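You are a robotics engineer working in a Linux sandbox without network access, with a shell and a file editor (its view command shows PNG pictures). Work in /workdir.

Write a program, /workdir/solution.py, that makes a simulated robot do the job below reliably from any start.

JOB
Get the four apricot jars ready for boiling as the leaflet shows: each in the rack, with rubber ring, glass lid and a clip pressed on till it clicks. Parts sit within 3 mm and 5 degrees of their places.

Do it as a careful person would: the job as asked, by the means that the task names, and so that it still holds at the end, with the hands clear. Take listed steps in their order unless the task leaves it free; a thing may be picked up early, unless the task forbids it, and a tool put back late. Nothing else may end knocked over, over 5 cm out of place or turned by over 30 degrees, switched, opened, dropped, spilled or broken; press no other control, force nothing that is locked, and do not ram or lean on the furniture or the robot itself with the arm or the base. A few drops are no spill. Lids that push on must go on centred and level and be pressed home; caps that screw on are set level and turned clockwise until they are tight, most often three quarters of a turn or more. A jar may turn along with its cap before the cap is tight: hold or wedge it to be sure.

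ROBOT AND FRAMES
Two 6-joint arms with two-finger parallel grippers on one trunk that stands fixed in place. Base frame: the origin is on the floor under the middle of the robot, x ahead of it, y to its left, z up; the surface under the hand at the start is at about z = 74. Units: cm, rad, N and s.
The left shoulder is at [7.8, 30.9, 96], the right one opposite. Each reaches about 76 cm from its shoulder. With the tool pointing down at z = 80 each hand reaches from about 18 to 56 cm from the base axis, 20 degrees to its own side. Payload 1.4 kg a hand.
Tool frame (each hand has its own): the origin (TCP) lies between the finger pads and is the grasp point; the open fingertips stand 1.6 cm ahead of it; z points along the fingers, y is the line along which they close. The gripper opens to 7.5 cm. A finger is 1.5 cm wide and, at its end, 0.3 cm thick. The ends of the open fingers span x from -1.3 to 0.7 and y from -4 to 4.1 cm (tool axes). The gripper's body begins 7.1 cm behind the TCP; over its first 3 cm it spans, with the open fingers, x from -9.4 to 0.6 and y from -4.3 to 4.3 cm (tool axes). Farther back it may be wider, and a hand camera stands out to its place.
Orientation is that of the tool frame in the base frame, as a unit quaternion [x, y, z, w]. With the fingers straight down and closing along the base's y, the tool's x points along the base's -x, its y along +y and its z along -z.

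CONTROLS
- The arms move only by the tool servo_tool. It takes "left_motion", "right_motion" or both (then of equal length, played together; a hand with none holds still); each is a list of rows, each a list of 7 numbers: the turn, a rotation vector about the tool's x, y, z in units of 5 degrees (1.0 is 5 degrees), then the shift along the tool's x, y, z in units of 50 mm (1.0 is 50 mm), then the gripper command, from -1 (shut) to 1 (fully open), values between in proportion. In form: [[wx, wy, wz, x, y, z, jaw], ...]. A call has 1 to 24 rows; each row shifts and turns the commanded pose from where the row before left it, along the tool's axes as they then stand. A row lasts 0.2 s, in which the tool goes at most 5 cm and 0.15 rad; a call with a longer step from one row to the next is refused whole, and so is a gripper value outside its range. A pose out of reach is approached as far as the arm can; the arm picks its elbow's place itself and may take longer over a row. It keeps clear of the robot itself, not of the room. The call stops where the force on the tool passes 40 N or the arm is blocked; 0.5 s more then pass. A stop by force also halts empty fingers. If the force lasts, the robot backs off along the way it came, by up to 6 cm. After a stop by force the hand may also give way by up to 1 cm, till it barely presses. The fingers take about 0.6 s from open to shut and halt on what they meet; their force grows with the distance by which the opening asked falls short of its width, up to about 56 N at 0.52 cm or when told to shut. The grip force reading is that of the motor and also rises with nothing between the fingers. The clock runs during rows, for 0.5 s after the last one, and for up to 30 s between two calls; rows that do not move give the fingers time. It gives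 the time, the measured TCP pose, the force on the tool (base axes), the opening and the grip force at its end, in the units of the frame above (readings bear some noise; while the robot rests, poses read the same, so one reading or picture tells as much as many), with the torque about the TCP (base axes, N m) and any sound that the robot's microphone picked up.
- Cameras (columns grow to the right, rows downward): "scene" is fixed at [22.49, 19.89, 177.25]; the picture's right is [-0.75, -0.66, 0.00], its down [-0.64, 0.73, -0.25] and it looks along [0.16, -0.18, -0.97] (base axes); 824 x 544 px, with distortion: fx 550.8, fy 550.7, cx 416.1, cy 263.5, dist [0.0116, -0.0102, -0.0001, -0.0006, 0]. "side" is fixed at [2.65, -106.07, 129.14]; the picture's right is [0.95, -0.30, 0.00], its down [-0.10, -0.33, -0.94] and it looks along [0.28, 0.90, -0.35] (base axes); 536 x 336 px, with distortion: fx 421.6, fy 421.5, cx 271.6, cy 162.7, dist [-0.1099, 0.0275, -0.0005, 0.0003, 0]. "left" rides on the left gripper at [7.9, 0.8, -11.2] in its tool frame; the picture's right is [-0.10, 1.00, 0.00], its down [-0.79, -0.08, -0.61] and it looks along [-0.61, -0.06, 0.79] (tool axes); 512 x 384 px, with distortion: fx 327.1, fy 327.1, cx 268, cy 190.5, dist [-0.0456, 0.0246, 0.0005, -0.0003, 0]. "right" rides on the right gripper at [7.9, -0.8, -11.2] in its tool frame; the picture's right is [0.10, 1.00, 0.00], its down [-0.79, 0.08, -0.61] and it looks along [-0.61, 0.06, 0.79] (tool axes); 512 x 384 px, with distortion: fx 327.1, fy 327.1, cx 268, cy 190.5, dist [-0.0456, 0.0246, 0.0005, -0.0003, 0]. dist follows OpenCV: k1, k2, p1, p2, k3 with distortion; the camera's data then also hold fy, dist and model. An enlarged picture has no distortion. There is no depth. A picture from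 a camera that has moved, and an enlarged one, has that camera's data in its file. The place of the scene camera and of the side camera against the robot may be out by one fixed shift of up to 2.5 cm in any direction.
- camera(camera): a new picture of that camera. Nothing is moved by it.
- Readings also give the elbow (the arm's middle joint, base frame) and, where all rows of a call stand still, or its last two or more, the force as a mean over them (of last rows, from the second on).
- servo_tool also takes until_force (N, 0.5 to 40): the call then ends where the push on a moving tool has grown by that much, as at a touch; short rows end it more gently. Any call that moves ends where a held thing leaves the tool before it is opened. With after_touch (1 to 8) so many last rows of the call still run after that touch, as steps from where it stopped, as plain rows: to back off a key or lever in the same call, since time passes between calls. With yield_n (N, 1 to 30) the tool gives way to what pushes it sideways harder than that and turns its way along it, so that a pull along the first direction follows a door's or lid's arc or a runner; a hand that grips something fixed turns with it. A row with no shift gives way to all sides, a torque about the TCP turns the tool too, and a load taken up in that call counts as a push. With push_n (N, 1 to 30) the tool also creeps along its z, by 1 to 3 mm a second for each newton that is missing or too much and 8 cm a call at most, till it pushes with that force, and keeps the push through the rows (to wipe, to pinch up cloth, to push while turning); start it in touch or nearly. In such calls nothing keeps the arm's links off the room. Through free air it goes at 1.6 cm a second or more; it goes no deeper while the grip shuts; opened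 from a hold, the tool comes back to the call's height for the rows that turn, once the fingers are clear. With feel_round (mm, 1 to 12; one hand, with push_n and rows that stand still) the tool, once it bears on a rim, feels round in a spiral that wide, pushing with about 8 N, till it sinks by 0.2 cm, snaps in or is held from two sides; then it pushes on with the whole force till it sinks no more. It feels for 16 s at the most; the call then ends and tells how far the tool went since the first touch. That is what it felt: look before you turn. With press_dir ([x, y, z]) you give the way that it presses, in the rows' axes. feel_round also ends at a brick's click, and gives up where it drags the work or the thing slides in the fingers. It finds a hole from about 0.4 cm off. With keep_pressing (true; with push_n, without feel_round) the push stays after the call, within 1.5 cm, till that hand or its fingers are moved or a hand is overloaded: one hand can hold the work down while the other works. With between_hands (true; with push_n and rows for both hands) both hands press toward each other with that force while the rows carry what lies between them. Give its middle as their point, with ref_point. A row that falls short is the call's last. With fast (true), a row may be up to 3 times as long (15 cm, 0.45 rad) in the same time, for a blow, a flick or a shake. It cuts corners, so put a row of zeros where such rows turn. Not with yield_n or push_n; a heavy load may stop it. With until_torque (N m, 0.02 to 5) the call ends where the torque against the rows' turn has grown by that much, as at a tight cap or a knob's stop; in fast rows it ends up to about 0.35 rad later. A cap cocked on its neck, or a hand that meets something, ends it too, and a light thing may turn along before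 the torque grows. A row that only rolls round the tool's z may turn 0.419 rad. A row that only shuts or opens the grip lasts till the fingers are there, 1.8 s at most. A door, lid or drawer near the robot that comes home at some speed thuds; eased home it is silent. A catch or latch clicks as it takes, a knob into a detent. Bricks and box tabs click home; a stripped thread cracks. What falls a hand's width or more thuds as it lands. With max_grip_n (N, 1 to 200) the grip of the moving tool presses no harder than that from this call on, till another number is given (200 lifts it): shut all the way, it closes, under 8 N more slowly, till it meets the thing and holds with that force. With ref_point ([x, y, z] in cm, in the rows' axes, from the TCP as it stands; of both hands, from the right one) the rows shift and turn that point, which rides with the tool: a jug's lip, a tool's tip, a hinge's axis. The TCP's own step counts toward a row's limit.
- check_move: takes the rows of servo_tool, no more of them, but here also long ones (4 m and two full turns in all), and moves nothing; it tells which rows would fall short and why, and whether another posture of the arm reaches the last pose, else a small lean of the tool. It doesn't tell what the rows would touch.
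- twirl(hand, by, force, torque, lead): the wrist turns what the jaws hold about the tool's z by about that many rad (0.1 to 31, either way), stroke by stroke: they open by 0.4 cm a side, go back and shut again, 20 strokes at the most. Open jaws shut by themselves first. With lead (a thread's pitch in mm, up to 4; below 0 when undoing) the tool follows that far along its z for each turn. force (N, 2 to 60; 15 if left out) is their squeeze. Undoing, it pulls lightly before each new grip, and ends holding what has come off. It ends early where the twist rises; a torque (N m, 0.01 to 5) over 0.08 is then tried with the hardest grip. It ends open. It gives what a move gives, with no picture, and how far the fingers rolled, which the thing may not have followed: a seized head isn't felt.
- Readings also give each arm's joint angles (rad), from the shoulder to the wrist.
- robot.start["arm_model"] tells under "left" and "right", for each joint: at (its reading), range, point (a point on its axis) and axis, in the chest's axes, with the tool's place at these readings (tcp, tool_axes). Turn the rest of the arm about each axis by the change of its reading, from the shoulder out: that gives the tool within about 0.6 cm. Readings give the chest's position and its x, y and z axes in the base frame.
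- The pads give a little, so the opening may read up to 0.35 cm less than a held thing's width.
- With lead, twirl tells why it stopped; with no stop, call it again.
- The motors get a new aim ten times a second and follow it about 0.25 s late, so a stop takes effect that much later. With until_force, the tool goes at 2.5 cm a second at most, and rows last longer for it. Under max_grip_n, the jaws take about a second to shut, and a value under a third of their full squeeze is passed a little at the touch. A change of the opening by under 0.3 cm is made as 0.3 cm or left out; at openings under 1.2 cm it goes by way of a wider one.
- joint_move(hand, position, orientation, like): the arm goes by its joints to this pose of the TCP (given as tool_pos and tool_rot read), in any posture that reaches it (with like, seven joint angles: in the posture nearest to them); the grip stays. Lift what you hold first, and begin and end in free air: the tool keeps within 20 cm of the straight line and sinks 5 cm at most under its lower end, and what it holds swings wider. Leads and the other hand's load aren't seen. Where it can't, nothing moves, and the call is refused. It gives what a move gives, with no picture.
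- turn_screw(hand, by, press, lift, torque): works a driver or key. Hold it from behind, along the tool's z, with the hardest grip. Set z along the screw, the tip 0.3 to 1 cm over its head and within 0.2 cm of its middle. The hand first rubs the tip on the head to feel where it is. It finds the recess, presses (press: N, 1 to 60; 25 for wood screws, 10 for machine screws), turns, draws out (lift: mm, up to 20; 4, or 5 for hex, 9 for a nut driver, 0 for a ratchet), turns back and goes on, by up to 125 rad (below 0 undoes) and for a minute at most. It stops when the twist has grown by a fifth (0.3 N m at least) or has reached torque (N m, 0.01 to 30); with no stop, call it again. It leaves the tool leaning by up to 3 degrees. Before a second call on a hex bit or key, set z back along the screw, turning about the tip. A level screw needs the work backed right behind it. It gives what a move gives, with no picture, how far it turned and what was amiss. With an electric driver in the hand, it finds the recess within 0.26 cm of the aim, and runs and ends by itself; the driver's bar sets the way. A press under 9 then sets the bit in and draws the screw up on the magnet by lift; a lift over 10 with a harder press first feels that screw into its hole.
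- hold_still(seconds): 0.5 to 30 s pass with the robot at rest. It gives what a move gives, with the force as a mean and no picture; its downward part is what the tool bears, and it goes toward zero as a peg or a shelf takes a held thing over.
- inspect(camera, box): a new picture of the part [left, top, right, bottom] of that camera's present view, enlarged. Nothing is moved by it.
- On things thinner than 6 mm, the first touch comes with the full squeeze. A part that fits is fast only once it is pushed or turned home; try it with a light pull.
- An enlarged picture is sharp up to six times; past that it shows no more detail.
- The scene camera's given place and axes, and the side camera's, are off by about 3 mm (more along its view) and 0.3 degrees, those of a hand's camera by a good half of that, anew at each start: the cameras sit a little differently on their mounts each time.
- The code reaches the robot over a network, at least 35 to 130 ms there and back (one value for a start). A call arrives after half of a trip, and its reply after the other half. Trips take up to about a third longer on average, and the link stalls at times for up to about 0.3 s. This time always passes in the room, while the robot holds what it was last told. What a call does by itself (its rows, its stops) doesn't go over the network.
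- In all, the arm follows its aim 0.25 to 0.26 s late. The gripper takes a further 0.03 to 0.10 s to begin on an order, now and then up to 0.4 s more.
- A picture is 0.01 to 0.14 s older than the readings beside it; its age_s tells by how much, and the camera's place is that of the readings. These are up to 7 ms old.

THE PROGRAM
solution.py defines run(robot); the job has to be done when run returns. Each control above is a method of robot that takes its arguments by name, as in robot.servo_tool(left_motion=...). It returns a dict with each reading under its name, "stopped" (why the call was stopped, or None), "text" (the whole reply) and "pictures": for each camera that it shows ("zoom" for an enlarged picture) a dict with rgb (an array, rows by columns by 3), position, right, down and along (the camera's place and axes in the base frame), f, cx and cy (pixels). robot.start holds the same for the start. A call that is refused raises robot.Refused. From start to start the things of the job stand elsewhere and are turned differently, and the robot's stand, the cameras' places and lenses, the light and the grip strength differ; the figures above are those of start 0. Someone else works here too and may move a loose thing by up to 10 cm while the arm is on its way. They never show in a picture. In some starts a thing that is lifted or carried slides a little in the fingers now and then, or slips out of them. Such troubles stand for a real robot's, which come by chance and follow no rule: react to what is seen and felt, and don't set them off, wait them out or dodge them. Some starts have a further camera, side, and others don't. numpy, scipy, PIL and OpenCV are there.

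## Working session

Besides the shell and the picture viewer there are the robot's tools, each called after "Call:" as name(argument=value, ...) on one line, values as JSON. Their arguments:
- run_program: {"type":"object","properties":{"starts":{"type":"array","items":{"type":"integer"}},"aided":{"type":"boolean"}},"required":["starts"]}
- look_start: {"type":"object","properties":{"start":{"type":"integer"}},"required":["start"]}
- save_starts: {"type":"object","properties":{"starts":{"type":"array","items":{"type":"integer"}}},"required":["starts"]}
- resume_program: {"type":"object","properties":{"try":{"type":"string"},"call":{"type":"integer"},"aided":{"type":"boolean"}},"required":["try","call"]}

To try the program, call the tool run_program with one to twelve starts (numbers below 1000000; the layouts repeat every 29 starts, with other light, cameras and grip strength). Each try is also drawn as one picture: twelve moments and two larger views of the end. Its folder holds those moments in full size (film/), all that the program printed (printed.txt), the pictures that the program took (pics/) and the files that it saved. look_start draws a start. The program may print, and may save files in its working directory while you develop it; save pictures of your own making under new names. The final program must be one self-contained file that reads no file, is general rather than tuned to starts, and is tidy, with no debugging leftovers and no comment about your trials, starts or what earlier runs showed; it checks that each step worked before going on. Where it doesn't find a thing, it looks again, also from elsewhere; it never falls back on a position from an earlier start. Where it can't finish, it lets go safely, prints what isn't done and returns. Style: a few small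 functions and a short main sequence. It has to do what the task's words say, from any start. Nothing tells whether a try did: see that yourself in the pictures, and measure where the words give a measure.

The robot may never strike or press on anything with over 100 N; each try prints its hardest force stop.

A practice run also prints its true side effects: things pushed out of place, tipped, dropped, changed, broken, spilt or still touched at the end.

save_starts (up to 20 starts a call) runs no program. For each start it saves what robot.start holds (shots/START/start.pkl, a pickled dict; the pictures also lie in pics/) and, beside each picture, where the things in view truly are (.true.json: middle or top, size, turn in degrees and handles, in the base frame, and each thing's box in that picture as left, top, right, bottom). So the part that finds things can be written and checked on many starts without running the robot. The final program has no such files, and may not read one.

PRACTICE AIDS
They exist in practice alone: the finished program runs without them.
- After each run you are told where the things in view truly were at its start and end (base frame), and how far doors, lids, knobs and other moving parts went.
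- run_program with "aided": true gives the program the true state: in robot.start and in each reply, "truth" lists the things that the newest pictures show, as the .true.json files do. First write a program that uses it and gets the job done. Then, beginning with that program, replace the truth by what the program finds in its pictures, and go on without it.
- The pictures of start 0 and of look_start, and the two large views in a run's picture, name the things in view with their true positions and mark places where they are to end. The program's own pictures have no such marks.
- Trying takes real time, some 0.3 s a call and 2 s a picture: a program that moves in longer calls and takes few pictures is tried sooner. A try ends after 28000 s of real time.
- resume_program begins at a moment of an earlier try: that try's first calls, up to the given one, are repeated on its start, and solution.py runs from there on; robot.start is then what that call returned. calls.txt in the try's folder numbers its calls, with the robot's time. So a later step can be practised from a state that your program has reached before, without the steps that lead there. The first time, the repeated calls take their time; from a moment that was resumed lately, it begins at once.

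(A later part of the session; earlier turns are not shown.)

```bash
cd /workdir; cat src/p3_arm.py src/p4_room.py
```

```text
# ---------------------------------------------------------------- the arms

SHOULDER_OUT, UPPER_ARM, FOREARM, WRIST = 2.0, 26.4, np.array([-6.0, 0, 24.5]), 7.4
HAND = np.array([4.4, 0, 16.63])
LOWEST = np.array([-2.4, -1.45, 0.45, -1.47, -1.47, -2.0])
HIGHEST = np.array([2.4, 1.98, 2.95, 1.47, 1.47, 2.0])
FRICTION = np.array([0.005, 0.026, 0.019, 0.016, 0.014, 0.012])
BREAKAWAY = np.array([0.015, 0.03, 0.035, 0, 0, 0])
STIFFNESS = np.array([80, 80, 80, 13, 13, 13])
STROKE = [1, 3, 4, 5]
OPEN = 7.5
# Expected size of the errors: joint zeros, sag, backlash, place of the arm, turn and shift of the hand.
ERROR_SIZE = np.r_[[0.02, 0.04, 0.04, 0.05, 0.05, 0.05], [0.01] * 5, [0.002] * 6, [1.5, 1.5, 0.7], [0.01] * 3, [0.15] * 3]


def forward(u, base):
    R = rot(Z * u[0])
    p = base + R @ X * SHOULDER_OUT
    for angle, link in zip(u[1:4], (Z * UPPER_ARM, FOREARM, Z * WRIST)):
        R = R @ rot(Y * angle)
        p = p + R @ link
    R = R @ rot(X * u[4]) @ rot(Z * u[5])
    return pose(R, p + R @ HAND)


def inverse(T, base):
    """Joint angles for a tool pose, or None if it is too far."""
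    w = T[:3, 3] - T[:3, :3] @ HAND - base
    swing = heading(w)
    R = rot(-Z * swing) @ T[:3, :3]
    pitch = np.arctan2(R[0, 2], R[2, 2]) % (2 * np.pi)
    r, z = np.hypot(*w[:2]) - SHOULDER_OUT - WRIST * np.sin(pitch), w[2] - WRIST * np.cos(pitch)
    fore = norm(FOREARM)
    bend = (r * r + z * z - UPPER_ARM ** 2 - fore ** 2) / (2 * UPPER_ARM * fore)
    if abs(bend) > 1:
        return None
    shoulder = np.arctan2(r, z) - np.arctan2(fore * np.sqrt(1 - bend ** 2), UPPER_ARM + fore * bend)
    elbow = np.arccos(bend) - np.arctan2(FOREARM[0], FOREARM[2])
    return np.array([swing, shoulder, elbow, pitch - shoulder - elbow,
                     -np.arcsin(np.clip(R[1, 2], -1, 1)), np.arctan2(R[1, 0], R[1, 1])])


def bending(u, slack, error):
    """How far the links stand from the motors' angles."""
    upper, fore, hand = np.sin(np.cumsum(u[1:4]) - [0, 0.24, 0])
    sideways = np.sin(u[4]) * np.cos(u[1:4].sum())
    sag = error[6:11]
    return (error[:6] + error[11:17] * slack
            + [0, sag[0] * (upper - 0.5) + sag[1] * (fore - 1), sag[2] * (fore - 1), sag[3] * hand, sag[4] * sideways, 0])


class Arm:
    """One arm. Its poses are true poses in the room, not the motors' readings."""

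    def __init__(self, robot, side):
        self.robot, self.side = robot, side
        self.base = np.array(robot.start["chest position"]) + robot.start["arm_model"][side]["point"][0]
        self.base[2] = robot.start["chest position"][2]
        self.error = np.zeros(len(ERROR_SIZE))
        self.sightings = []
        self.way, self.slack, self.lead = np.zeros(6), np.zeros(6), {1: FRICTION, -1: -FRICTION}
        self.asked, self.white = OPEN, np.zeros(3)
        self.load, self.grip, self.source = None, None, None
        self.take(robot.start)
        self.command, self.unsure = self.read, True
        self.wide = View(robot.start["pictures"][side])
        self.mount = inv(self.read) @ self.wide.given

    def take(self, reply):
        self.reply = reply
        self.read = pose(Rotation.from_quat(reply[self.side + "_tool_rot"]).as_matrix(), reply[self.side + "_tool_pos"])
        self.u = inverse(self.read, self.base)
        if self.u is None:
            sign = 1 if self.side == "right" else -1
            angles = np.delete(reply[self.side + "_joint angles"], 2) - np.eye(6)[4] * np.pi / 2
            self.u = angles * [sign, 1, 1, 1, sign, sign]
        self.width = reply[self.side + "_width"]

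    def model(self, u, slack, error):
        return forward(u + bending(u, slack, error), self.base + error[17:20]) @ pose(rot(error[20:23]), error[23:26])

    @property
    def T(self):
        return self.model(self.u, self.slack, self.error)

    def solve(self, T, margin=0.0):
        """Motor angles that put the tool at T, or None."""
        error = self.error
        u = inverse(T @ inv(pose(rot(error[20:23]), error[23:26])), self.base + error[17:20])
        if u is None:
            return None
        u = u - bending(u - error[:6], self.slack, error)
        return u if (u > LOWEST + margin).all() and (u < HIGHEST - margin).all() else None

    def misfit(self, sighting, error):
        u, slack, seen, root = sighting
        gap = seen @ self.model(u, slack, error) @ self.mount
        return root @ np.r_[cv2.Rodrigues(gap[:3, :3])[0].ravel(), gap[:3, 3]]

    def learn(self, camera, weight):
        """Refit the arm's errors to one more sighting of its camera's true pose."""
        spread = inv(weight) + np.diag([0.0015] * 3 + [0.06] * 3) ** 2
        self.sightings.append((self.u, self.slack, inv(camera), np.linalg.cholesky(inv(spread)).T))
        self.error = self.refit(self.sightings).x

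    def refit(self, sightings):
        return least_squares(lambda error: np.concatenate([error / ERROR_SIZE] + [self.misfit(s, error) for s in sightings]),
                             self.error, x_scale=ERROR_SIZE, max_nfev=6)

    def look(self, points=None):
        """A picture from the hand's camera, enlarged on the given points."""
        self.wide.T = self.T @ self.mount
        if points is None:
            return View(self.robot.camera(camera=self.side)["pictures"][self.side], self.wide.T, self.white)
        return View(self.robot.inspect(camera=self.side, box=self.wide.box(points))["pictures"]["zoom"], self.wide.T, self.white)

    def line(self, start, goal, speed):
        """Joint angles along a straight line that starts and ends gently."""
        A, B = forward(start, self.base), forward(goal, self.base)
        spin = (goal[0] - goal[5]) - (start[0] - start[5])
        spin += wrap(heading(B[:3, 1]) - heading(A[:3, 1]) - spin) if abs(A[2, 1]) + abs(B[2, 1]) < 0.7 else 0
        level = pose(rot(-Z * spin) @ B[:3, :3], B[:3, 3])
        length = max(norm(B[:3, 3] - A[:3, 3]), 36 * np.hypot(spin, norm(rotvec(inv(A) @ level))))
        count = int(1.3 * length / speed) + 2
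        steps = np.arange(1, count + 1) / count
        steps -= 0.8 * np.sin(2 * np.pi * steps) / (2 * np.pi) * min(1.0, 4 / count + 0.3)
        path = []
        for t in steps:
            T = between(A, level, t)
            path.append(inverse(pose(rot(Z * spin * t) @ T[:3, :3], T[:3, 3]), self.base))
        if any(u is None or (u < np.minimum(LOWEST, start) - 0.04).any() or (u > np.maximum(HIGHEST, start) + 0.04).any()
               for u in path):
            return [start + t * (goal - start) for t in steps]
        return path

    def send(self, poses, **options):
        """Lead the commanded pose through poses; tells whether the robot stopped short."""
        jaw = 2 * self.asked / OPEN - 1
        rows = []
        for goal in poses:
            start, step = self.command, inv(self.command) @ goal
            parts = int(max(norm(step[:3, 3]) / 4.8, norm(rotvec(step)) / 0.145)) + 1
            for k in range(parts):
                T = between(start, goal, (k + 1) / parts)
                step, self.command = inv(self.command) @ T, T
                rows.append([float(v) for v in (*rotvec(step) / (5 * DEG), *step[:3, 3] / 5, jaw)])
        for k in range(0, len(rows), 24):
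            self.take(self.robot.servo_tool(**{self.side + "_motion": rows[k:k + 24]}, **options))
            stopped = self.reply["stopped"] or "out of reach" in self.reply["text"]
            if stopped:
                self.command, self.unsure = self.read, True
                return stopped
        return False

    def follow(self, path, **options):
        """Run along joint angles, adding to each command what the joint's friction takes away."""
        start, last, way, run, poses = self.u, self.u, self.way, np.zeros(6), []
        for u in path:
            step = np.where(np.abs(u - last) > 0.0007, u - last, 0)
            run = np.where(step * way < 0, 0, run) + np.abs(step)
            way, last = np.where(step == 0, way, np.sign(step)), last + step
            command = last + (self.lead[1] * (1 + way) + self.lead[-1] * (1 - way)) / 2
            command[2] = max(command[2], 0.3)
            poses.append(forward(command, self.base))
        stopped = self.send(poses + poses[-1:], **options)
        self.slack = np.where((np.abs(self.u - start) > 0.002) | (run > 0.02), way, self.slack)
        self.way = way * [1, 0, 0, 1, 1, 1]
        if not stopped and not options:
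            for side in (1, -1):
                lesson = (way == side) * (run > BREAKAWAY) * 0.7 * np.clip(last - self.u, -0.02, 0.02)
                self.lead[side] = np.clip(self.lead[side] + lesson, side * FRICTION - 0.03, side * FRICTION + 0.03)
        return stopped

    def path(self, goals, speed=3.5):
        """Joint angles along straight lines through the goals (speed in cm a row)."""
        path = [self.u]
        for T in goals:
            u = self.solve(T, -0.04)
            if u is None:
                raise Trouble("the %s hand cannot reach %s" % (self.side, T[:3, 3].round(1)))
            path += self.line(path[-1], u, speed)
        return path[1:]

    def go(self, *goals, speed=3.5, **options):
        return self.follow(self.path(goals, speed), **options)

    def bend(self, start, T, point, joints):
        """Angles that bring a point of the hand to its place at T by the given joints alone."""
        u, level = start.copy(), [1, 1, 1 in joints]
        for _ in range(3):
            slack = np.where(np.abs(u - start) > 0.002, np.sign(u - start), self.slack)

            def gap(u):
                now = self.model(u, slack, self.error)
                return np.r_[(apply(T, point) - apply(now, point)) * level,
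                             cv2.Rodrigues(T[:3, :3] @ now[:3, :3].T)[0].ravel() * [1, 1, 5]]

            J = np.array([gap(u) - gap(u + np.eye(6)[j] * 1e-4) for j in joints]).T / 1e-4
            u[joints] += np.linalg.lstsq(J, gap(u), rcond=None)[0]
        return u

    def above(self, T, point, height):
        """The pose from which a stroke of that height ends at T."""
        u = self.solve(T, -0.04)
        if u is None:
            raise Trouble("the %s hand cannot reach %s" % (self.side, T[:3, 3].round(1)))
        u = self.bend(u, shift(Z * height) @ T, point, STROKE)
        return self.model(np.clip(u, LOWEST, HIGHEST), self.slack, self.error)

    def stroke(self, T, point=(0, 0, 0), speed=1.0, **options):
        """A short, exact way up or down. The elbow sticks and slips in small moves, so it stays put."""
        goal = self.bend(self.u, T, point, STROKE)
        count = int(norm(self.miss(T, point)) / speed) + 1
        return self.follow([self.u + (goal - self.u) * (k + 1) / count for k in range(count)], **options)

    def trim(self, T, point=(0, 0, 0), within=0.07, tries=4):
        """Take out what is left of the level miss with the wrist alone."""
        for _ in range(tries):
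            if norm(self.miss(T, point)[:2]) < within and abs(rotvec(T @ inv(self.T))[2]) < 1.0 * DEG:
                break
            self.follow([self.bend(self.u, T, point, STROKE[1:])])

    def bear(self, start, point, forces):
        """Push straight down with a point of the hand, each soft joint led past its start by its share of the force."""
        heights = np.array([apply(forward(start + 1e-4 * nudge, self.base), point)[2] for nudge in np.eye(7, 6)])
        give = (heights[6] - heights[:6]) / 1e-2 / STIFFNESS
        return self.send([forward(start + (self.lead[1] + self.lead[-1]) / 2 + force * give, self.base) for force in forces])

    def miss(self, T, point=(0, 0, 0)):
        return apply(T, point) - apply(self.T, point)

    def jaws(self, width, force=200, rows=1):
        self.asked = float(np.clip(width, 0, OPEN))
        self.send([self.command] * rows, max_grip_n=force)

    def resync(self):
        """In free air: command the present pose outright, so that the command is known again."""
        self.unsure = False
        self.take(self.robot.joint_move(hand=self.side, position=self.command[:3, 3].tolist(),
                                        orientation=Rotation.from_matrix(self.command[:3, :3]).as_quat().tolist()))


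# ---------------------------------------------------------------- the things and the room they leave

def circle(radius, z, count=48):
    angles = np.arange(count) * 2 * np.pi / count
    return np.c_[radius * np.cos(angles), radius * np.sin(angles), np.full(count, z)]


def polyline(corners, step):
    """Middles and spans of short pieces of a line through the corners."""
    points, spans = [], []
    for a, b in zip(corners, corners[1:]):
        count = max(1, round(norm(b - a) / step))
        points += [a + (b - a) * (k + 0.5) / count for k in range(count)]
        spans += [(b - a) / count] * count
    return np.array(points), np.array(spans)


# A jar's origin is at its foot, a ring's and a lid's in the middle, a clip's where it bears on the lid.
# A clip's x runs from leg to leg and its y across the strip.
RIM, JAR_TOP, RING_HOLE, PEG, STRIP = 2.9, 8.4, 2.35, 2.07, 0.8
CLIP = np.array([(0.62, 0, 0), (1.44, 0, 0.76), (2.47, 0, 0.76), (3.19, 0, 0.16), (3.19, 0, -1.82), (3.05, 0, -2.13), (3.33, 0, -2.5)])
CLIP = np.r_[CLIP[::-1] * [-1, 1, 1], CLIP]
FINGER = np.array([(0.65, 0.9, -1.59), (0.65, 0.75, -1.19), (0.65, 0.25, 1.52), (0.65, -0.03, 1.4), (-0.48, 0, 1.54), (-2.11, 0.03, -0.28)])
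FINGERS = [(FINGER + Y * OPEN / 2) * [1, side, 1] for side in (1, -1)]
SHAPE = {
    "fingers": np.concatenate(FINGERS),
    "jar": np.concatenate([circle(RIM, z, 20) for z in np.linspace(0, 7.5, 7)] + [circle(r, JAR_TOP, 16) for r in (1.2, 2.3)]),
    "ring": np.r_[circle(RIM, 0.15, 24), circle(RIM, -0.15, 24), circle(1.3, 0, 8)],
    "lid": np.r_[circle(RIM, 0.6, 24), circle(RIM, -0.6, 24), circle(1.5, 0.6, 12)],
    "clip": np.concatenate([polyline(CLIP + Y * y, 0.6)[0] for y in (-STRIP, STRIP)]),
}
SEAT = {"jar": 0.0, "ring": 7.65, "lid": 8.4, "clip": 9.1}
RACK_SHAPE = np.concatenate([circle(3.4, 3.0, 20) + holder for holder in HOLDERS] + [
    polyline(np.array([(x, -3, 4.0), (x, 3, 4.0)]), 0.7)[0] for x in (-11.8, 11.8)])
TRUNK = np.array([(x, y, z) for y in np.arange(-43, 44, 2.0)
                  for x, z in [(16.8, z) for z in (78, 81, 84)] + [(x, 86.8) for x in (16.8, 14, 11, 8)]])
TRUNK = np.concatenate([TRUNK] + [circle(6.0, z, 16) + (7.8, y, 0) for y in (-30.9, 30.9) for z in np.arange(89, 105, 2.5)])
# Boxes (low and high corner) round the hand, mirrored in y; those of the fingers count from their inner faces.
FINGER_BOXES = np.array([[(-1.2, 0, 0), (0.7, 0.5, 1.57)], [(-2.6, 0, -1.5), (0.8, 0.8, 0)],
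                         [(-4.3, 0, -3.5), (0.8, 1.6, -1.5)], [(-7, 0, -7), (0.8, 2.3, -3.5)]])
BODY_BOXES = np.array([[(-9.4, 0, -10), (0.8, 4.8, -7)], [(-8, 0, -14), (-0.8, 3.6, -10)],
                       [(-13, 0, -26), (3, 8, -14)], [(0, 0, -13), (9.6, 2.3, -9.8)]])
HAND_SHAPE = np.concatenate([np.mgrid[tuple(slice(a, b, 1j * (int((b - a) / 2.5) + 2)) for a, b in box.T)].reshape(3, -1).T * [1, side, 1]
                             for box in np.r_[FINGER_BOXES, BODY_BOXES] for side in (1, -1)])
CUBE = np.array(list(itertools.product((-1, 1), repeat=3)))


class Thing:
    def __init__(self, kind, T, score=0.0, colour=1.0):
        self.kind, self.T, self.score, self.colour, self.holder = kind, T, score, colour, None

    @property
    def points(self):
        return apply(self.T, SHAPE[self.kind])

    @property
    def middle(self):
        return self.points.mean(0)

    @property
    def foot(self):
        return np.r_[self.middle[:2], self.points[:, 2].min()]

    @property
    def tilt(self):
        return np.arccos(np.clip(self.T[2, 2], -1, 1))


def clash(thing, other):
    """Whether two things would have to share their room, so that one of them is an illusion."""
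    apart = thing.middle - other.middle
    if other.holder is not None and thing.kind != other.kind and apart[2] > -1 and thing.colour > 0.06:
        return False
    return norm(apart[:2]) < 1.5 + sum(part.kind != "clip" for part in (thing, other))


def clearance(T, opening, obstacles):
    """Least distance from the fingers and from the rest of the hand at T to the obstacle points."""
    near = (obstacles - T[:3, 3]) @ T[:3, :3]
    near = near[norm(near - [-2, 0, -10], axis=1) < 24]
    near[:, 1] = np.abs(near[:, 1])
    boxes = np.r_[FINGER_BOXES + Y * opening / 2, BODY_BOXES]
    outside = np.maximum(boxes[:, :1] - near, near - boxes[:, 1:])
    gaps = (norm(np.maximum(outside, 0), axis=2) + np.minimum(outside.max(2), 0)).min(1, initial=9)
    up = T[2, :3]
    lowest = T[2, 3] + np.minimum(BODY_BOXES[:, 0] * up, BODY_BOXES[:, 1] * up)[:, [0, 2]].sum(1) - BODY_BOXES[:, 1, 1] * abs(up[1])
    return gaps[:4].min(), min(gaps[4:].min(), lowest.min() - MAT + 0.4)
```

```bash
cd /workdir; cat src/p5_see.py src/p6_survey.py
```

```text
# ---------------------------------------------------------------- fitting outlines to pictures

# Round edges: radius, height, and which way the two faces beside the edge look (0: seen through glass).
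ROUND_EDGES = {
    "jar": [(1.96, 8.4, 0, 0), (1.96, 6.5, 0, 0), (RIM, 7.5, 1, 1), (RIM, 7.0, 1, -1), (2.4, 6.2, 1, 0), (2.4, 0.5, 1, -1), (2.8, 0.1, 1, -1)],
    "ring": [(RIM, 0.15, 1, 1), (RIM, -0.15, 1, -1), (RING_HOLE, 0.15, -1, 1), (RING_HOLE, -0.15, -1, -1)],
    "lid": [(RIM, 0.6, 1, 1), (RIM, -0.6, 1, -1), (2.3, 0.6, 0, 0), (2.4, 0.2, 0, 0), (0.78, 0.65, 0, 0)],
}
WALLS = {"jar": [(2.8, 0.4, 6.3), (2.4, 0.5, 6.2)], "ring": [], "lid": [(RIM, -0.5, 0.5)]}
# Cylinders (radius, low, high) whose outlines run just inside and just outside a thing's colour.
PAINT = {"jar": [(2.0, 1.0, 5.8), (2.9, -0.1, 6.8)], "ring": [(2.62, 0.05, 0.1), (3.25, -0.2, 0.2)],
         "lid": [(2.5, 0.3, 0.6), (3.3, -0.6, 0.6)]}
EDGE_LENGTH = {"jar": 60, "ring": 50, "lid": 50, "clip": 30, "fingers": 12}
SHARP_EDGES = {
    "clip": ([polyline(CLIP + Y * y, 0.35) for y in (-STRIP, STRIP)]
             + [polyline([fold - Y * STRIP, fold + Y * STRIP], 0.55) for fold in CLIP]),
    "fingers": [polyline(finger, 0.15) for finger in FINGERS],
}
RANDOM = np.random.default_rng(0)


def ramp(value, low, high):
    return np.clip((value - low) / (high - low), 0, 1)


def tint(rgb, kind, white):
    """How much each pixel has the colour of that kind of thing, from 0 to 1."""
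    r, g, b = np.moveaxis(np.log(cv2.GaussianBlur(np.float32(rgb), (0, 0), 0.8) + 8) - np.float32(white), -1, 0)
    if kind == "jar":
        return ramp(r - b, 0.3, 0.6) * ramp(r - g, 0.1, 0.25) * ramp(g - b - 0.35 * (r - g), -0.02, 0.1)
    if kind == "ring":
        return ramp(r - g, 0.35, 0.6) * ramp(g - b - 0.35 * (r - g), 0.05, -0.08)
    if kind == "lid":
        return ramp(g - (r + b) / 2, 0.06, 0.12) * ramp(g - b, -0.05, 0.03) * ramp(g - b, 0.45, 0.3) * ramp(g - r, 0.0, 0.08)
    if kind == "mat":
        return ramp(b - r, 0.3, 0.45) * ramp(b - g, 0.08, 0.16)
    return np.zeros_like(r)


def edges(rgb):
    """Sharp edges as vectors at twice their angle, faint ones nearly as long as strong ones."""
    logs = cv2.GaussianBlur(np.log(np.float32(rgb) + 20), (0, 0), 0.9)
    gx, gy = [cv2.Sobel(logs, cv2.CV_32F, *order) for order in ((1, 0), (0, 1))]
    field = cv2.GaussianBlur(np.dstack([(gy * gy - gx * gx).sum(2), -2 * (gx * gy).sum(2)]), (0, 0), 0.8)
    energy = norm(field, axis=2)
    floor = 4 * np.median(energy) + 1e-4
    strength = np.sqrt(energy)
    crest = np.maximum(strength - cv2.GaussianBlur(cv2.erode(strength, np.ones((7, 7))), (0, 0), 2) - 0.5 * np.sqrt(floor), 0)
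    return field * (crest / (cv2.dilate(strength, np.ones((5, 5))) + np.sqrt(floor)) * 1.3 / (energy + 1e-9))[..., None]


def arc(eye, radius, z, side, face, rule=np.logical_or):
    points, out = circle(radius, z, int(14 * radius) + 4), circle(1, 0, int(14 * radius) + 4)
    seen = rule(side * ((eye - points) * out).sum(1) >= 0, face * (eye[2] - z) > 0)
    return points[seen], np.cross(Z, out[seen]) * 2 * np.pi * radius / len(points)


def flanks(eye, radius, low, high):
    """The two straight lines in the outline of a cylinder."""
    if norm(eye[:2]) < 1.2 * radius:
        return []
    feet = [rot(Z * (heading(eye) + sign * np.arccos(radius / norm(eye[:2])))) @ X * radius for sign in (1, -1)]
    return [polyline([foot + Z * low, foot + Z * high], 0.45) for foot in feet]


def outline(kind, eye):
    """Short pieces (middles and spans) of the edges seen from an eye, in the thing's own frame."""
    lines = SHARP_EDGES.get(kind) or ([arc(eye, *edge) for edge in ROUND_EDGES[kind]]
                                      + [line for wall in WALLS[kind] for line in flanks(eye, *wall)])
    return [np.concatenate(part) for part in zip(*lines)]


def marks(view, kind, T):
    """Points of a thing at T with what the picture should hold there: two edge terms and the colour."""
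    eye = apply(inv(T), view.T[:3, 3])
    points, spans = outline(kind, eye)
    flat, ends = [view.project(apply(T, p)) @ [1, 1j] / view.scale(T[:3, 3]) for p in (points, points + spans)]
    length, way = np.abs(ends - flat), np.exp(1j * np.angle(ends - flat))
    apart = np.complex64((flat - flat[:, None]) / way[:, None])
    overlap = np.exp(-0.5 * ((apart.real / 0.3) ** 2 + (apart.imag / 0.1) ** 2)) @ length / (0.3 * np.sqrt(2 * np.pi))
    terms = way ** 2 * length / np.maximum(overlap, 1) / EDGE_LENGTH[kind]
    terms = np.c_[terms.real, terms.imag, np.zeros(len(terms))]
    for (radius, low, high), weight in zip(PAINT.get(kind, ()), (0.25, -0.2)):
        lines = [arc(eye, radius, z, 1, face, np.logical_xor) for z, face in ((low, -1), (high, 1))] + flanks(eye, radius, low, high)
        paint = np.concatenate([line[0] for line in lines])
        points, terms = np.r_[points, paint], np.r_[terms, np.tile(Z * weight / len(paint), (len(paint), 1))]
    return points, np.float32(terms / max(view.inside(view.project(apply(T, points))).mean(), 0.7))


def features(view, kind, blur):
    """The picture's edges and colour, blurred by so many pixels."""
    if "edges" not in view.cache:
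        view.cache["edges"] = edges(view.rgb)
    if kind not in view.cache:
        view.cache[kind] = tint(view.rgb, kind, view.white)
    blur = round(max(blur, 0.7), 1)
    if (kind, blur) not in view.cache:
        both = cv2.GaussianBlur(np.float32(np.dstack([view.cache["edges"], view.cache[kind]])), (0, 0), blur)
        both[..., :2] = (both[..., :2] - 0.7 * cv2.blur(both[..., :2], (int(3 * blur + 6) * 2 + 1,) * 2)) * (1 + blur / 4)
        view.cache[kind, blur] = both
    return view.cache[kind, blur]


def fit(view, kind, T, spread, axes=np.eye(3), blurs=(0.12, 0.07, 0.035)):
    """The pose near T that suits the picture best. spread: how far it may be turned and shifted, in the given axes."""
    middle, spread = SHAPE[kind].mean(0), np.asarray(spread, float)
    centre, scale = apply(T, middle), view.scale(apply(T, middle))

    def poses(x):
        R = Rotation.from_rotvec(x[:, :3] @ axes.T).as_matrix() @ T[:3, :3]
        return R, centre + x[:, 3:] @ axes.T - R @ middle

    def rate(x, points, terms, blur):
        R, p = poses(x)
        pixels = np.float32(view.project(points @ R.transpose(0, 2, 1) + p[:, None]))
        found = cv2.remap(features(view, kind, blur * scale), pixels, None, cv2.INTER_LINEAR)
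        return found.reshape(len(x), -1) @ terms.ravel() - 0.004 * ((x / spread) ** 2).sum(1)

    mean, found, ray = np.zeros(6), T, unit(centre - view.T[:3, 3]) @ axes
    for blur in blurs:
        model, weight = marks(view, kind, found), np.diag(1 / spread ** 2 + np.repeat([(1.8 / blur) ** 2, 0.05], 3))
        weight[3:, 3:] += (np.eye(3) - np.outer(ray, ray) * (1 - (3.5 * scale / view.f) ** 2)) / (1.5 * blur) ** 2
        root = np.linalg.cholesky(inv(weight))
        for _ in range(5):
            x = mean + np.r_[np.zeros((1, 6)), RANDOM.standard_normal((99, 6))] @ root.T
            best = x[np.argsort(-rate(x, *model, blur))[:10]]
            moves, mean = best - mean, best.mean(0)
            root = np.linalg.cholesky(0.7 * moves.T @ moves / len(best) + 0.22 * root @ root.T)
        found = pose(*[part[0] for part in poses(mean[None])])
    points, terms = marks(view, kind, found)
    painted = np.float32(view.project(apply(found, points[terms[:, 2] > 0])))
    colour = cv2.remap(view.cache[kind], painted[None], None, cv2.INTER_LINEAR).mean() if kind in PAINT else 1.0
    return Thing(kind, found, rate(mean[None], points, terms, blurs[-1])[0], colour)


def rests(kind):
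    """The ways in which a thing can lie on a level top."""
    if kind == "clip":
        return ([rot(Z * yaw * DEG) @ rot(X * roll * DEG) for yaw in range(0, 360, 12) for roll in (68, 90, 112)]
                + [rot(Z * yaw * DEG) @ rot(X * roll * DEG) for yaw in range(0, 180, 12) for roll in (0, 180)])
    leaning = [rot(axis * 13 * DEG) for axis in circle(1, 0, 8)]
    return [np.eye(3)] + leaning + [rot(axis * np.pi / 2) for axis in circle(1, 0, 30) if kind == "jar"]


def resting(kind, R, spot):
    points = SHAPE[kind] @ R.T
    return pose(R, spot - np.r_[points.mean(0)[:2], points[:, 2].min()])


def search(view, kind, guesses, within, spread, keep=8):
    """Slide each guessed pose over the picture by up to so many cm, then fit the best of them."""
    centre = apply(guesses[0], SHAPE[kind].mean(0))
    step = 0.16 * view.scale(centre)
    size, free = 41, int(within / 0.16)
    grid = np.stack(np.meshgrid(*[np.arange(-size - free, size + free + 1)] * 2), -1) * step + view.project(centre)
    patch = cv2.remap(features(view, kind, 1.1 * step), np.float32(grid), None, cv2.INTER_LINEAR)
    found = []
    for T in guesses:
        points, terms = marks(view, kind, T)
        cells = np.clip(np.round((view.project(apply(T, points)) - view.project(centre)) / step).astype(int), -size, size) + size
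        template = np.zeros((2 * size + 1, 2 * size + 1, 3), np.float32)
        np.add.at(template, (cells[:, 1], cells[:, 0]), terms)
        _, score, _, place = cv2.minMaxLoc(cv2.matchTemplate(patch, template, cv2.TM_CCORR))
        middle = apply(T, SHAPE[kind].mean(0))
        found.append((score, shift(view.at_height(view.project(middle) + (np.array(place) - free) * step, middle[2])[0] - middle) @ T))
    found.sort(key=lambda f: -f[0])
    rough = sorted((fit(view, kind, T, spread, blurs=(0.12, 0.07)) for _, T in found[:keep]), key=lambda thing: -thing.score)
    return max((fit(view, kind, thing.T, spread, blurs=(0.06, 0.035)) for thing in rough[:2]), key=lambda thing: thing.score)


# ---------------------------------------------------------------- the survey of the table

KINDS = ("jar", "ring", "lid", "clip")
SURE = 0.25
LIKELY = {"jar": 0.33, "ring": 0.3, "lid": 0.27, "clip": 0.23}
LOOSELY = [0.1, 0.1, 0.1, 0.4, 0.4, 0.15]
MAP_MIDDLE, MAP_HALF, MAP_DENSITY = np.array([49.0, 7.0]), np.array([33.0, 57.0]), 6
FOOTPRINT = {"jar": (0, 2.4), "ring": (2.3, 2.9), "lid": (0, 2.8), "clip": (0, 3.0)}
MID_HEIGHT = {"jar": MAT + 4.2, "ring": MAT + 1.15, "lid": MAT + 0.5, "clip": MAT + 0.5}


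def table_map(view, z):
    return view.plan(shift((*MAP_MIDDLE, z)), MAP_HALF, MAP_DENSITY)


def to_cells(points):
    return np.int32((np.reshape(points, (-1, 3))[:, :2] - MAP_MIDDLE + MAP_HALF) * MAP_DENSITY)


def from_cell(cell, z):
    return np.r_[np.array(cell) / MAP_DENSITY + MAP_MIDDLE - MAP_HALF, z]


def disc(radius):
    return cv2.getStructuringElement(cv2.MORPH_ELLIPSE, (2 * int(radius * MAP_DENSITY) + 1,) * 2)


def blank(image, points, radius):
    for cell in to_cells(points).tolist():
        cv2.circle(image, cell, int(radius * MAP_DENSITY), 0, -1)
    return image


def white_of(view, rack):
    """The colour cast of a camera, read off the steel rack."""
    plate = view.plan(rack, 8, 4).reshape(-1, 3).astype(float)
    logs = np.log(plate[(plate.max(1) > 40) & (plate.max(1) < 245)] + 8)
    return np.median(logs - logs.mean(1, keepdims=True), 0) if len(logs) else np.zeros(3)


def find_mats(view):
    """Frames and half sizes of the blue mats."""
    blue = np.uint8(tint(table_map(view, MAT), "mat", view.white) > 0.5)
    for step, radius in ((cv2.MORPH_OPEN, 0.4), (cv2.MORPH_CLOSE, 3.0)):
        blue = cv2.morphologyEx(blue, step, disc(radius))
    boxes = [cv2.minAreaRect(patch) for patch in cv2.findContours(blue, cv2.RETR_EXTERNAL, cv2.CHAIN_APPROX_SIMPLE)[0]
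             if cv2.contourArea(patch) > 150 * MAP_DENSITY ** 2]
    return [(pose(rot(Z * angle * DEG), from_cell(middle, MAT)), np.array(size) / MAP_DENSITY / 2) for middle, size, angle in boxes]


def find_leaflet(view, rack):
    """Points on the leaflet, which leans back from the nearest long straight edge beyond the rack."""
    half, density, lines = np.array([11.0, 42.0]), 4, []
    for yaw in np.arange(-16, 17) * DEG:
        frame = pose(rot(Z * yaw), (rack[0, 3] + 22, rack[1, 3], TABLE))
        grey = np.log(np.float32(view.plan(frame, half, density)).mean(2) + 8)
        step = cv2.dilate(np.abs(cv2.blur(cv2.Sobel(grey, cv2.CV_32F, 1, 0), (1, 5))), np.ones((1, 2)))
        cover = cv2.blur(ramp(step, 0.1, 0.25), (1, 40 * density), borderType=cv2.BORDER_CONSTANT)
        _, score, _, place = cv2.minMaxLoc(cover - np.float32(0.015 * np.arange(cover.shape[1]) / density))
        lines.append((score, frame @ shift(np.r_[np.array(place) / density - half, 0])))
    foot = max(lines, key=lambda line: line[0])[1]
    return apply(foot, [(0.45 * z, y, z) for z in np.arange(0, 30, 1.8) for y in np.arange(-22, 23, 1.8)])


def table_top(rgb, white):
    """Which cells of a map show the pale table or something on it."""
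    logs = np.log(cv2.GaussianBlur(np.float32(rgb), (0, 0), 1) + 8)
    change = logs - np.median(logs[logs.mean(2) >= np.median(logs[rgb.any(2)].mean(1))], 0)
    top = np.uint8((change.mean(2) > -0.55) & (np.ptp(change, axis=2) < 0.22) | (tint(rgb, "mat", white) > 0.5))
    top = np.pad(top, 40)
    for step, radius in ((cv2.MORPH_OPEN, 0.8), (cv2.MORPH_CLOSE, 5.0), (cv2.MORPH_ERODE, 0.6)):
        top = cv2.morphologyEx(top, step, disc(radius))
    return top[40:-40, 40:-40]


def hints(view, kind):
    """How much each cell of the map speaks for that kind of thing: its colour, or for a clip its corners."""
    rgb = table_map(view, MID_HEIGHT[kind])
    if kind != "clip":
        return np.float32(tint(rgb, kind, view.white) * table_top(rgb, view.white))
    grey = cv2.GaussianBlur(np.log(np.float32(rgb).mean(2) + 20), (0, 0), 0.7)
    return np.clip(np.sqrt(np.abs(cv2.cornerMinEigenVal(grey, 7))), 0, 0.06) * table_top(rgb, view.white)


def likeliest(view, kind, hint, known, doubted):
    """The place that looks most like that kind of thing, apart from where known points show and doubted places."""
    eye, z = view.T[:3, 3], MID_HEIGHT[kind]
    known = known[known[:, 2] < eye[2] - 5]
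    blank(hint, eye + (known - eye) * (z - eye[2]) / (known[:, 2:] - eye[2]), 1.3)
    reach = np.hypot(*np.mgrid[-20:21, -20:21]) / MAP_DENSITY
    evidence = cv2.filter2D(hint, -1, np.float32((reach >= FOOTPRINT[kind][0]) & (reach <= FOOTPRINT[kind][1])))
    return from_cell(cv2.minMaxLoc(blank(evidence, doubted, 2.5))[3], z)


class SceneCamera:
    """The fixed camera. The room's frame is its own, set to the height at which the rack stands."""

    def __init__(self, robot):
        self.robot, self.lift, self.white, self.wide = robot, 0.0, np.zeros(3), None

    def look(self, points=None):
        """A picture, enlarged on the given points."""
        if points is None:
            view = self.wide = View(self.robot.camera(camera="scene")["pictures"]["scene"])
        else:
            view = View(self.robot.inspect(camera="scene", box=self.wide.box(points))["pictures"]["zoom"])
        view.T, view.white = shift(Z * self.lift) @ view.given, self.white
        return view


class Room:
    """What is known of the table and the things on it."""

    def __init__(self, robot):
        self.scene, self.left, self.right = SceneCamera(robot), Arm(robot, "left"), Arm(robot, "right")
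        self.rack, self.things, self.mats, self.pegs, self.leaflet = None, [], [], [], np.zeros((0, 3))
        self.mirages, self.touched, self.unease = [], set(), 0.0

    def floor(self, points):
        """Height of whatever lies flat under the points."""
        heights = np.full(np.shape(points)[:-1], TABLE)
        for frame, half in self.mats:
            heights[(np.abs((points - frame[:3, 3]) @ frame[:3, :2]) < half).all(-1)] = MAT
        heights[norm((points - self.rack[:3, 3])[..., :2], axis=-1) < 11.3] = PLATE
        return heights

    def obstacles(self, *but):
        return np.concatenate([TRUNK + self.left.error[17:20], self.leaflet, apply(self.rack, RACK_SHAPE)]
                              + [thing.points for thing in self.things if thing not in but])

    def stack(self, holder):
        return [thing for thing in self.things if thing.holder == holder]

    def due(self, holder):
        """The kind of thing that comes next in a holder; None when it is complete."""
        return (*KINDS, None)[len(self.stack(holder))]

    def beneath(self, point):
        """The seated things right under a point."""
        return [thing for thing in self.things if thing.holder is not None and norm((thing.middle - point)[:2]) < 4.5]

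    def loose(self, kind):
        return [thing for thing in self.things if thing.kind == kind and thing.holder is None]

    def missing(self, kind):
        return len(HOLDERS) - sum(thing.kind == kind for thing in self.things)

    def seat(self, kind, holder):
        """Where that kind of thing belongs in a holder: on the axis of the jar, if that is there."""
        T, stack = self.rack @ shift(HOLDERS[holder] + Z * SEAT[kind]), self.stack(holder)
        return pose(T[:3, :3], np.r_[stack[0].T[:2, 3], T[2, 3]]) if stack else T

    def settle(self, thing, holder):
        """Note that a thing sits in its seat."""
        thing.T, thing.holder = self.seat(thing.kind, holder), holder
        self.touched.discard(holder)

    def doubt(self, holder):
        """Note that the top part in a holder may have come loose."""
        for thing in self.stack(holder)[-1:]:
            thing.holder = None
            self.touched.add(holder)

    def find_rack(self):
        wide = self.scene.look()
        for middle in (rough_rack(wide), None if self.rack is None else self.rack[:3, 3]):
            rack = None if middle is None else fit_rack(self.scene.look(middle + CUBE * [13, 13, 1]), middle)
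            if rack is not None:
                break
        else:
            raise Trouble("the rack is not in sight")
        if self.rack is None:
            self.scene.lift, self.scene.white = PLATE - rack[2, 3], white_of(wide, rack)
            self.rack = shift(Z * self.scene.lift) @ rack
            self.scene.look()
            return
        rack = pose(rack[:3, :3], wide.at_height(wide.project(rack[:3, 3]), PLATE)[0])
        rack = rack if rack[:3, 0] @ self.rack[:3, 0] > 0 else rack @ turn(Z * np.pi)
        for thing in self.things:
            thing.T = rack @ inv(self.rack) @ thing.T
        self.rack = rack

    def identify(self, camera, kinds, spot):
        """Note the thing of one of these kinds that rests about there; tells whether the camera shows a new one."""
        view = camera.look(spot + Z * 2.5 + CUBE * [6.5, 6.5, 2.5])
        thing = max((search(view, kind, [resting(kind, R, spot + Z * (kind == "ring")) for R in rests(kind)], 2.5, LOOSELY)
                     for kind in kinds), key=lambda thing: thing.score)
        if thing.score < LIKELY[thing.kind] or any(clash(thing, other) for other in self.things + self.mirages):
            return False
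        self.things.append(thing)
        return True

    def find(self, camera, wide, kinds, tries):
        """Look closely at the likeliest places in a whole picture, till all things of these kinds are known."""
        hint, doubted = hints(wide, kinds[-1]), []
        hands = [apply(arm.T, HAND_SHAPE) for arm in (self.left, self.right)]
        busy = [apply(self.rack, 1.1 * DISC)] + self.pegs if "clip" in kinds else []
        while any(map(self.missing, kinds)) and len(doubted) < tries:
            place = likeliest(wide, kinds[-1], hint, np.concatenate([self.obstacles()] + hands + busy), doubted)
            if not self.identify(camera, list(filter(self.missing, kinds)), np.r_[place[:2], self.floor(place)]):
                doubted.append(place)

    def survey(self):
        """Find the rack, the mats, the leaflet and the loose things anew. The arms have to be parked."""
        former = [thing for thing in self.things if thing.holder is None and not self.beneath(thing.middle)]
        self.things = [thing for thing in self.things if thing.holder is not None]
        self.find_rack()
        if not self.mats:
            self.mats, self.leaflet = find_mats(self.scene.wide), find_leaflet(self.scene.wide, self.rack)
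        for holder in self.touched:
            kind = self.due(holder)
            self.identify(self.scene, [kind], Thing(kind, self.seat(kind, holder)).foot - Z * (kind == "ring"))
        for thing in former:
            if self.missing(thing.kind):
                self.identify(self.scene, [thing.kind], np.r_[thing.middle[:2], self.floor(thing.middle)])
        for kinds, tries in ((["ring"], 3), (["jar"], 3), (["lid"], 3), (KINDS, 6)):
            self.find(self.scene, self.scene.wide, kinds, tries)
            self.pegs = self.pegs or [ring.points for ring in self.loose("ring")]
```

```bash
cd /workdir; cat src/p7_plan.py
```

```text
# ---------------------------------------------------------------- choosing grips and ways

# A grip: the tool's pose in the thing's frame, the point between the pads that counts, the opening
# for the approach, the squeeze, and the openings at which the thing is held properly.
Grip = collections.namedtuple("Grip", "T pad opening force widths")
Move = collections.namedtuple("Move", "rating arm thing grip goals goal")
HOVER = 6.0
YAWS = np.arange(0, 360, 15) * DEG
LEANS = np.arange(0.05, 0.86, 0.1)
PARK = {"left": aim(1.3, 0.35, (15, 62, 100)), "right": aim(-1.1, 0.35, (21, -60, 100))}
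MEETING_PLACES = list(itertools.product((33, 39), (-9, -1), (93, 99)))
FINGER_LOWS = np.r_[FINGER, [(-7, 0, -6)]]


def grip_at(frame, pad, opening, force, widths):
    return Grip(frame @ shift(-np.array(pad, float)), np.array(pad, float), opening, force, widths)


def lying(thing):
    return 45 * DEG < thing.tilt < 135 * DEG


def clip_by_legs(frame):
    return grip_at(shift(-Z * 0.9) @ frame, (0, 0, 0.75), OPEN, 45, (6.0, 6.9))


def grips(room, thing, handover=False):
    """Groups of grips; those of one group leave the same choice of poses for setting the thing down."""
    kind = thing.kind
    if kind == "jar":
        leans = np.outer([1, -1], [0.6, 0.75, 0.9, 1.05, 1.57, 1.9, 2.2]).ravel() if lying(thing) else LEANS
        height = 4.4 if lying(thing) else 6.6
        return [[grip_at(aim(yaw, lean, Z * height), (0, 0, 0), OPEN, 40, (5.1, 6.0)) for yaw in YAWS] for lean in leans]
    if kind == "lid":
        return [[grip_at(aim(yaw, lean), (0.2, 0, 1.2), OPEN, 20, (5.3, 6.0)) for yaw in YAWS]
                for lean in np.r_[-0.45:0.7:0.1, 0.7:1.1:0.03]]
    if kind == "ring":
        mat = min(room.mats, key=lambda mat: norm(mat[0][:3, 3] - thing.middle))[0] if room.mats else np.eye(4)
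        yaws = heading(mat[:3, 0] @ thing.T[:3, :3]) + np.add.outer(np.arange(4) * 90, [0, -12, 12]).ravel() * DEG
        return [[grip_at(aim(yaw, lean) @ shift(Y * side * 2.67), (0.1, 0, 1.2), 1.1, 15, (0.2, 0.8)) for yaw in yaws]
                for lean in LEANS[1:] for side in (1, -1)]
    upward = turn(-X * np.round(np.arctan2(*thing.T[2, 1:3]) / (np.pi / 2)) * np.pi / 2)
    pinches = [grip_at(upward @ aim(yaw, 0, Z * 0.3) @ turn(X * roll) @ turn(-Y * lean), (0.05, 0, 1.0), 2.3, 25, (0.05, 1.1))
               for yaw in (0, np.pi) for lean in np.r_[-0.55:0.8:0.1] for roll in (0, 0.2, -0.2, 0.4, -0.4) if lying(thing)]
    if handover:
        return [[grip for grip in pinches if grip.T[2, 1] > 0 and grip.T[0, 2] * grip.T[0, 0] < -0.1]]
    spans = [clip_by_legs(upward @ aim(yaw, lean)) for yaw in (np.pi / 2, -np.pi / 2) for lean in np.r_[-0.45:1.0:0.1]]
    return [[grip] for grip in pinches + spans]


def astride(grip):
    """For a ring: the tool's pose with the open fingers on either side of it, nearer the one opposite the grip."""
    return grip.T @ shift(Y * inv(grip.T)[1, 3] * (1 - 0.5 / 2.67))


def ease(room, arm, T, opening, obstacles):
    """How comfortably the hand stands at T; minus infinity if it cannot."""
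    u = arm.solve(T, 0.05)
    if u is None:
        return -np.inf
    tips = apply(T, np.concatenate([(FINGER_LOWS + Y * opening / 2) * [1, side, 1] for side in (1, -1)]))
    fingers, body = clearance(T, opening, obstacles)
    height = (tips[:, 2] - room.floor(tips)).min()
    if fingers < 0.25 or body < 0.8 or height < -0.55:
        return -np.inf
    margin = np.minimum(u - LOWEST, HIGHEST - u).min()
    return (1.5 * min(fingers, 1.2) + 0.5 * min(body, 3) + 2 * min(height, 0.1) + 4 * min(margin, 0.35)
            - 0.3 * abs(u[4]) - 0.2 * abs(u[5]) + room.unease * RANDOM.standard_normal())


def best(options, rate):
    """The highest rating and the option that has it."""
    return max(((rate(option), option) for option in options), key=lambda rated: rated[0], default=(-np.inf, None))


def best_goal(room, arm, thing, held, opening, goals):
    """The best of the goals for a thing whose pose in the tool's frame is held."""
    obstacles = room.obstacles(thing, *room.beneath(goals[0][:3, 3]))
    return best(goals, lambda goal: ease(room, arm, goal @ inv(held), opening, obstacles))


def plan_move(room, arm, thing, goals):
    """The best way for one arm to take a thing to one of the goals (None: to the other hand)."""
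    obstacles, moves = room.obstacles(thing, *room.beneath(thing.middle)), []

    def rate(grip):
        rating = ease(room, arm, thing.T @ grip.T, grip.opening, obstacles) - 1.5 * abs(np.arcsin(-grip.T[2, 0]) - 0.35) * (thing.kind != "clip")
        if thing.kind == "clip" and lying(thing):
            rating -= 4 * abs(grip.T[2, 2]) + abs(grip.T[1, 0] + 0.25)
        return min(rating, ease(room, arm, thing.T @ astride(grip), OPEN, obstacles)) if thing.kind == "ring" else rating

    for group in grips(room, thing, handover=goals is None):
        rating, grip = best(group, rate)
        if rating > -np.inf:
            end, goal = (0, None) if goals is None else best_goal(room, arm, thing, inv(grip.T), grip.opening, goals)
            moves.append(Move(rating + end, arm, thing, grip, goals, goal))
    rating, move = best(moves, lambda move: move.rating)
    return move if rating > -np.inf else None


def best_move(room, moves):
    return best(filter(None, moves), lambda move: move.rating + (move.arm is room.left))[1]


def turned(T, kind):
    """The poses that are as good as T for that kind of thing."""
    return [T @ turn(Z * yaw) for yaw in ((0, np.pi) if kind == "clip" else YAWS)]


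def plan_direct(room, thing, holder):
    """The move that ends in the holder, for a clip on its side by way of both hands."""
    if thing.kind == "clip" and lying(thing):
        return plan_move(room, room.right, thing, None)
    seats = turned(room.seat(thing.kind, holder), thing.kind)
    return best_move(room, [plan_move(room, arm, thing, seats) for arm in (room.left, room.right)])


def free_spots(room, thing, near):
    """Flat, empty places between the mats' outer edges, the nearest first."""
    corners = [apply(frame, CUBE * np.r_[half, 0]) for frame, half in room.mats] + [apply(room.rack, circle(11, 0))]
    hull, taken = cv2.convexHull(np.float32(np.concatenate(corners)[:, :2])), cKDTree(np.concatenate([room.obstacles(thing)] + room.pegs)[:, :2])
    radius, spots = 5.0 if thing.kind == "jar" else 4.0, []
    for spot in sorted(np.mgrid[20:66:1.5, -40:56:1.5, 0:1].reshape(3, -1).T, key=lambda spot: norm(spot[:2] - near)):
        if (cv2.pointPolygonTest(hull, spot[:2].tolist(), True) > 2 and taken.query(spot[:2])[0] > radius + 1.5
                and all(norm(spot - other) > 5 for other in spots)):
            heights = room.floor(spot + circle(radius, 0, 16))
            if np.ptp(heights) == 0 and heights[0] != PLATE:
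                spots.append(spot)
                yield spot + Z * heights[0]


def stagings(room, thing, spot):
    """Sets of resting poses at a spot from which the thing is easier to take, the most useful first."""
    kind, ahead = thing.kind, heading(spot - (room.left if thing.kind == "jar" else room.right).base)
    if kind != "clip":
        sets = [[rot(Z * yaw) for yaw in YAWS]]
        if kind == "lid":
            sets.append([rot(Z * yaw) @ thing.T[:3, :3] for yaw in YAWS])
        if kind == "jar" and lying(thing):
            sets.append([rot(Z * (ahead + way)) @ rot(X * np.pi / 2) @ rot(Z * yaw) for way in (0, np.pi) for yaw in YAWS])
    elif lying(thing):
        sets = [[rot(Z * (ahead + yaw * DEG)) @ rot(X * np.pi / 2) @ rot(Z * flip) for yaw in yaws for flip in (0, np.pi)]
                for yaws in ((180, 160, 200), (135, 225), (110, 250), (80, 280))]
    else:
        rolls = np.array([80, 68, 58]) if thing.tilt < 1 else np.array([100, 112, 122])
        sets = [[rot(Z * yaw) @ rot(X * way * roll * DEG) for yaw in YAWS for way in (1, -1)] for roll in rolls]
    return [[resting(kind, R, spot) for R in turns] for turns in sets]


def settled(kind, T):
    """How a thing comes to rest when let go at T: a clip that leans far enough falls on its side."""
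    if kind == "lid":
        return resting(kind, np.eye(3), Thing(kind, T).foot)
    if kind != "clip" or not lying(Thing(kind, T)):
        return T
    back = unit(T[:3, 2] * [1, 1, 0])
    return resting(kind, np.c_[np.cross(Z, back), Z, back], Thing(kind, T).foot)


def plan_detour(room, thing, holder):
    """A move to a free spot, if possible to one from which the thing can go straight to the holder."""
    arms = (room.left, room.right)[::1 if thing.kind in ("jar", "ring") else -1]
    near = {"jar": (42, 30), "ring": (42, 30), "lid": (37, 0), "clip": (38, -22)}[thing.kind]
    moves, start = [], thing.T
    for arm, spot in itertools.product(arms, list(itertools.islice(free_spots(room, thing, near), 5))):
        move = next(filter(None, (plan_move(room, arm, thing, goals) for goals in stagings(room, thing, spot))), None)
        if move:
            thing.T = settled(thing.kind, move.goal)
            onward, thing.T = plan_direct(room, thing, holder), start
            if onward:
                return move
            moves.append(move)
    return moves[0] if moves else None


def plan(room, kind, holder):
    """The next move towards getting a thing of that kind into the holder."""
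    things = room.loose(kind)
    stray = [thing for thing in things if room.beneath(thing.middle) or norm((thing.middle - room.rack[:3, 3])[:2]) < 11]
    for choice in (stray, things):
        move = best_move(room, [plan_direct(room, thing, holder) for thing in choice])
        move = move or next(filter(None, (plan_detour(room, thing, holder) for thing in choice)), None)
        if move:
            return move
    raise Trouble("no %s can be taken" % kind)


def plan_take(room, holder):
    """The left hand's grip for the clip in the right hand, and its goals: the seat, or else a stand for the right hand."""
    clip, hand = room.right.load, apply(shift(Z * 100) @ inv(room.right.load.T), HAND_SHAPE)
    stands = ([resting("clip", rot(Z * yaw * DEG), spot) for yaw in (75, 90, 105, 255, 270, 285)] for spot in free_spots(room, clip, (38, -2)))
    for goals in itertools.chain([turned(room.seat("clip", holder), "clip")], itertools.islice(stands, 5)):
        rating, grip = best([clip_by_legs(aim(np.pi / 2, lean)) for lean in LEANS], lambda grip: (
            best_goal(room, room.left, clip, inv(grip.T), OPEN, goals)[0] + 1.5 * grip.T[2, 0]
            + 3 * min(*clearance(shift(Z * 100) @ grip.T, OPEN, hand), 1)))
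        if rating > -np.inf:
            return grip, goals
    raise Trouble("the left hand has no place for a clip")


def plan_meeting(room, grip):
    """A pose in which the right hand holds its clip level, so that the left hand can come down on it with that grip."""
    clip, obstacles = room.right.load, room.obstacles()

    def rate(T):
        if room.right.solve(T, 0.1) is None:
            return -np.inf
        take, higher, hover = [shift(Z * up) @ T @ clip.T @ grip.T for up in (0, 3, HOVER)]
        eases = [ease(room, room.right, T, 1, obstacles)] + [ease(room, room.left, U, OPEN, obstacles) for U in (take, hover)]
        return min(eases) + min(*clearance(higher, OPEN, apply(T, HAND_SHAPE)), 2) - 1.5 * take[2, 2]

    rating, T = best([pose(rot(Z * yaw) @ rot(X * tilt * DEG), place) @ inv(clip.T)
                      for place in MEETING_PLACES for yaw in YAWS for tilt in range(0, 61, 15)], rate)
    if rating == -np.inf:
        raise Trouble("the clip cannot be handed over")
    return T


def raised(arm, T, height):
    """A pose within reach at that height, above T or a little nearer to the shoulder."""
    inward = unit((arm.base - T[:3, 3]) * [1, 1, 0])
    for back, tip in ((0, 0), (3, 0), (0, 0.2), (6, 0), (0, 0.4), (10, 0), (15, 0), (6, 0.4)):
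        via = pose(rot(np.cross(Z, inward) * tip) @ T[:3, :3], T[:3, 3] + Z * (height - T[2, 3]) + inward * back)
        if arm.solve(via, 0.03) is not None:
            return [via]
    return []


def leeway(arm, T, obstacles):
    """Least distance from the hand at T and its load to the obstacles (a tree of points)."""
    load = obstacles.query(apply(T, arm.load.points), distance_upper_bound=4)[0].min() if arm.load else np.inf
    return min(*clearance(T, arm.width, obstacles.data), load)


def travel(room, arm, goal):
    """Go to a pose by a way that keeps the hand and its load clear of everything."""
    if norm(arm.T - goal) < 0.01:
        return
    if arm.unsure:
        arm.resync()
    other = room.right if arm is room.left else room.left
    obstacles, ways = cKDTree(np.r_[room.obstacles(), apply(other.T, HAND_SHAPE)]), []
    for height in (0, 86, 91, 96, 101, 106):
        vias = [via for T in (arm.T, goal) if T[2, 3] < height - 1 for via in raised(arm, T, height)]
        if vias or not height:
            path = arm.path(vias + [goal])
            gaps = np.array([leeway(arm, arm.model(u, arm.slack, arm.error), obstacles)
                             for a, b in zip([arm.u] + path, path) for u in ((a + b) / 2, b)])
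            ways.append(((np.maximum(3 - gaps, 0) ** 3).sum() + 0.1 * len(path), gaps, path))
            if gaps.min() >= 3:
                break
    _, gaps, path = min(ways, key=lambda way: way[0])
    if gaps.min() < min(0.6, gaps[0], gaps[-1]) - 0.3:
        raise Trouble("the %s hand has no clear way" % arm.side)
    if arm.follow(path) or norm(arm.miss(goal)) > 3:
        raise Trouble("the %s hand was held up on its way" % arm.side)
```

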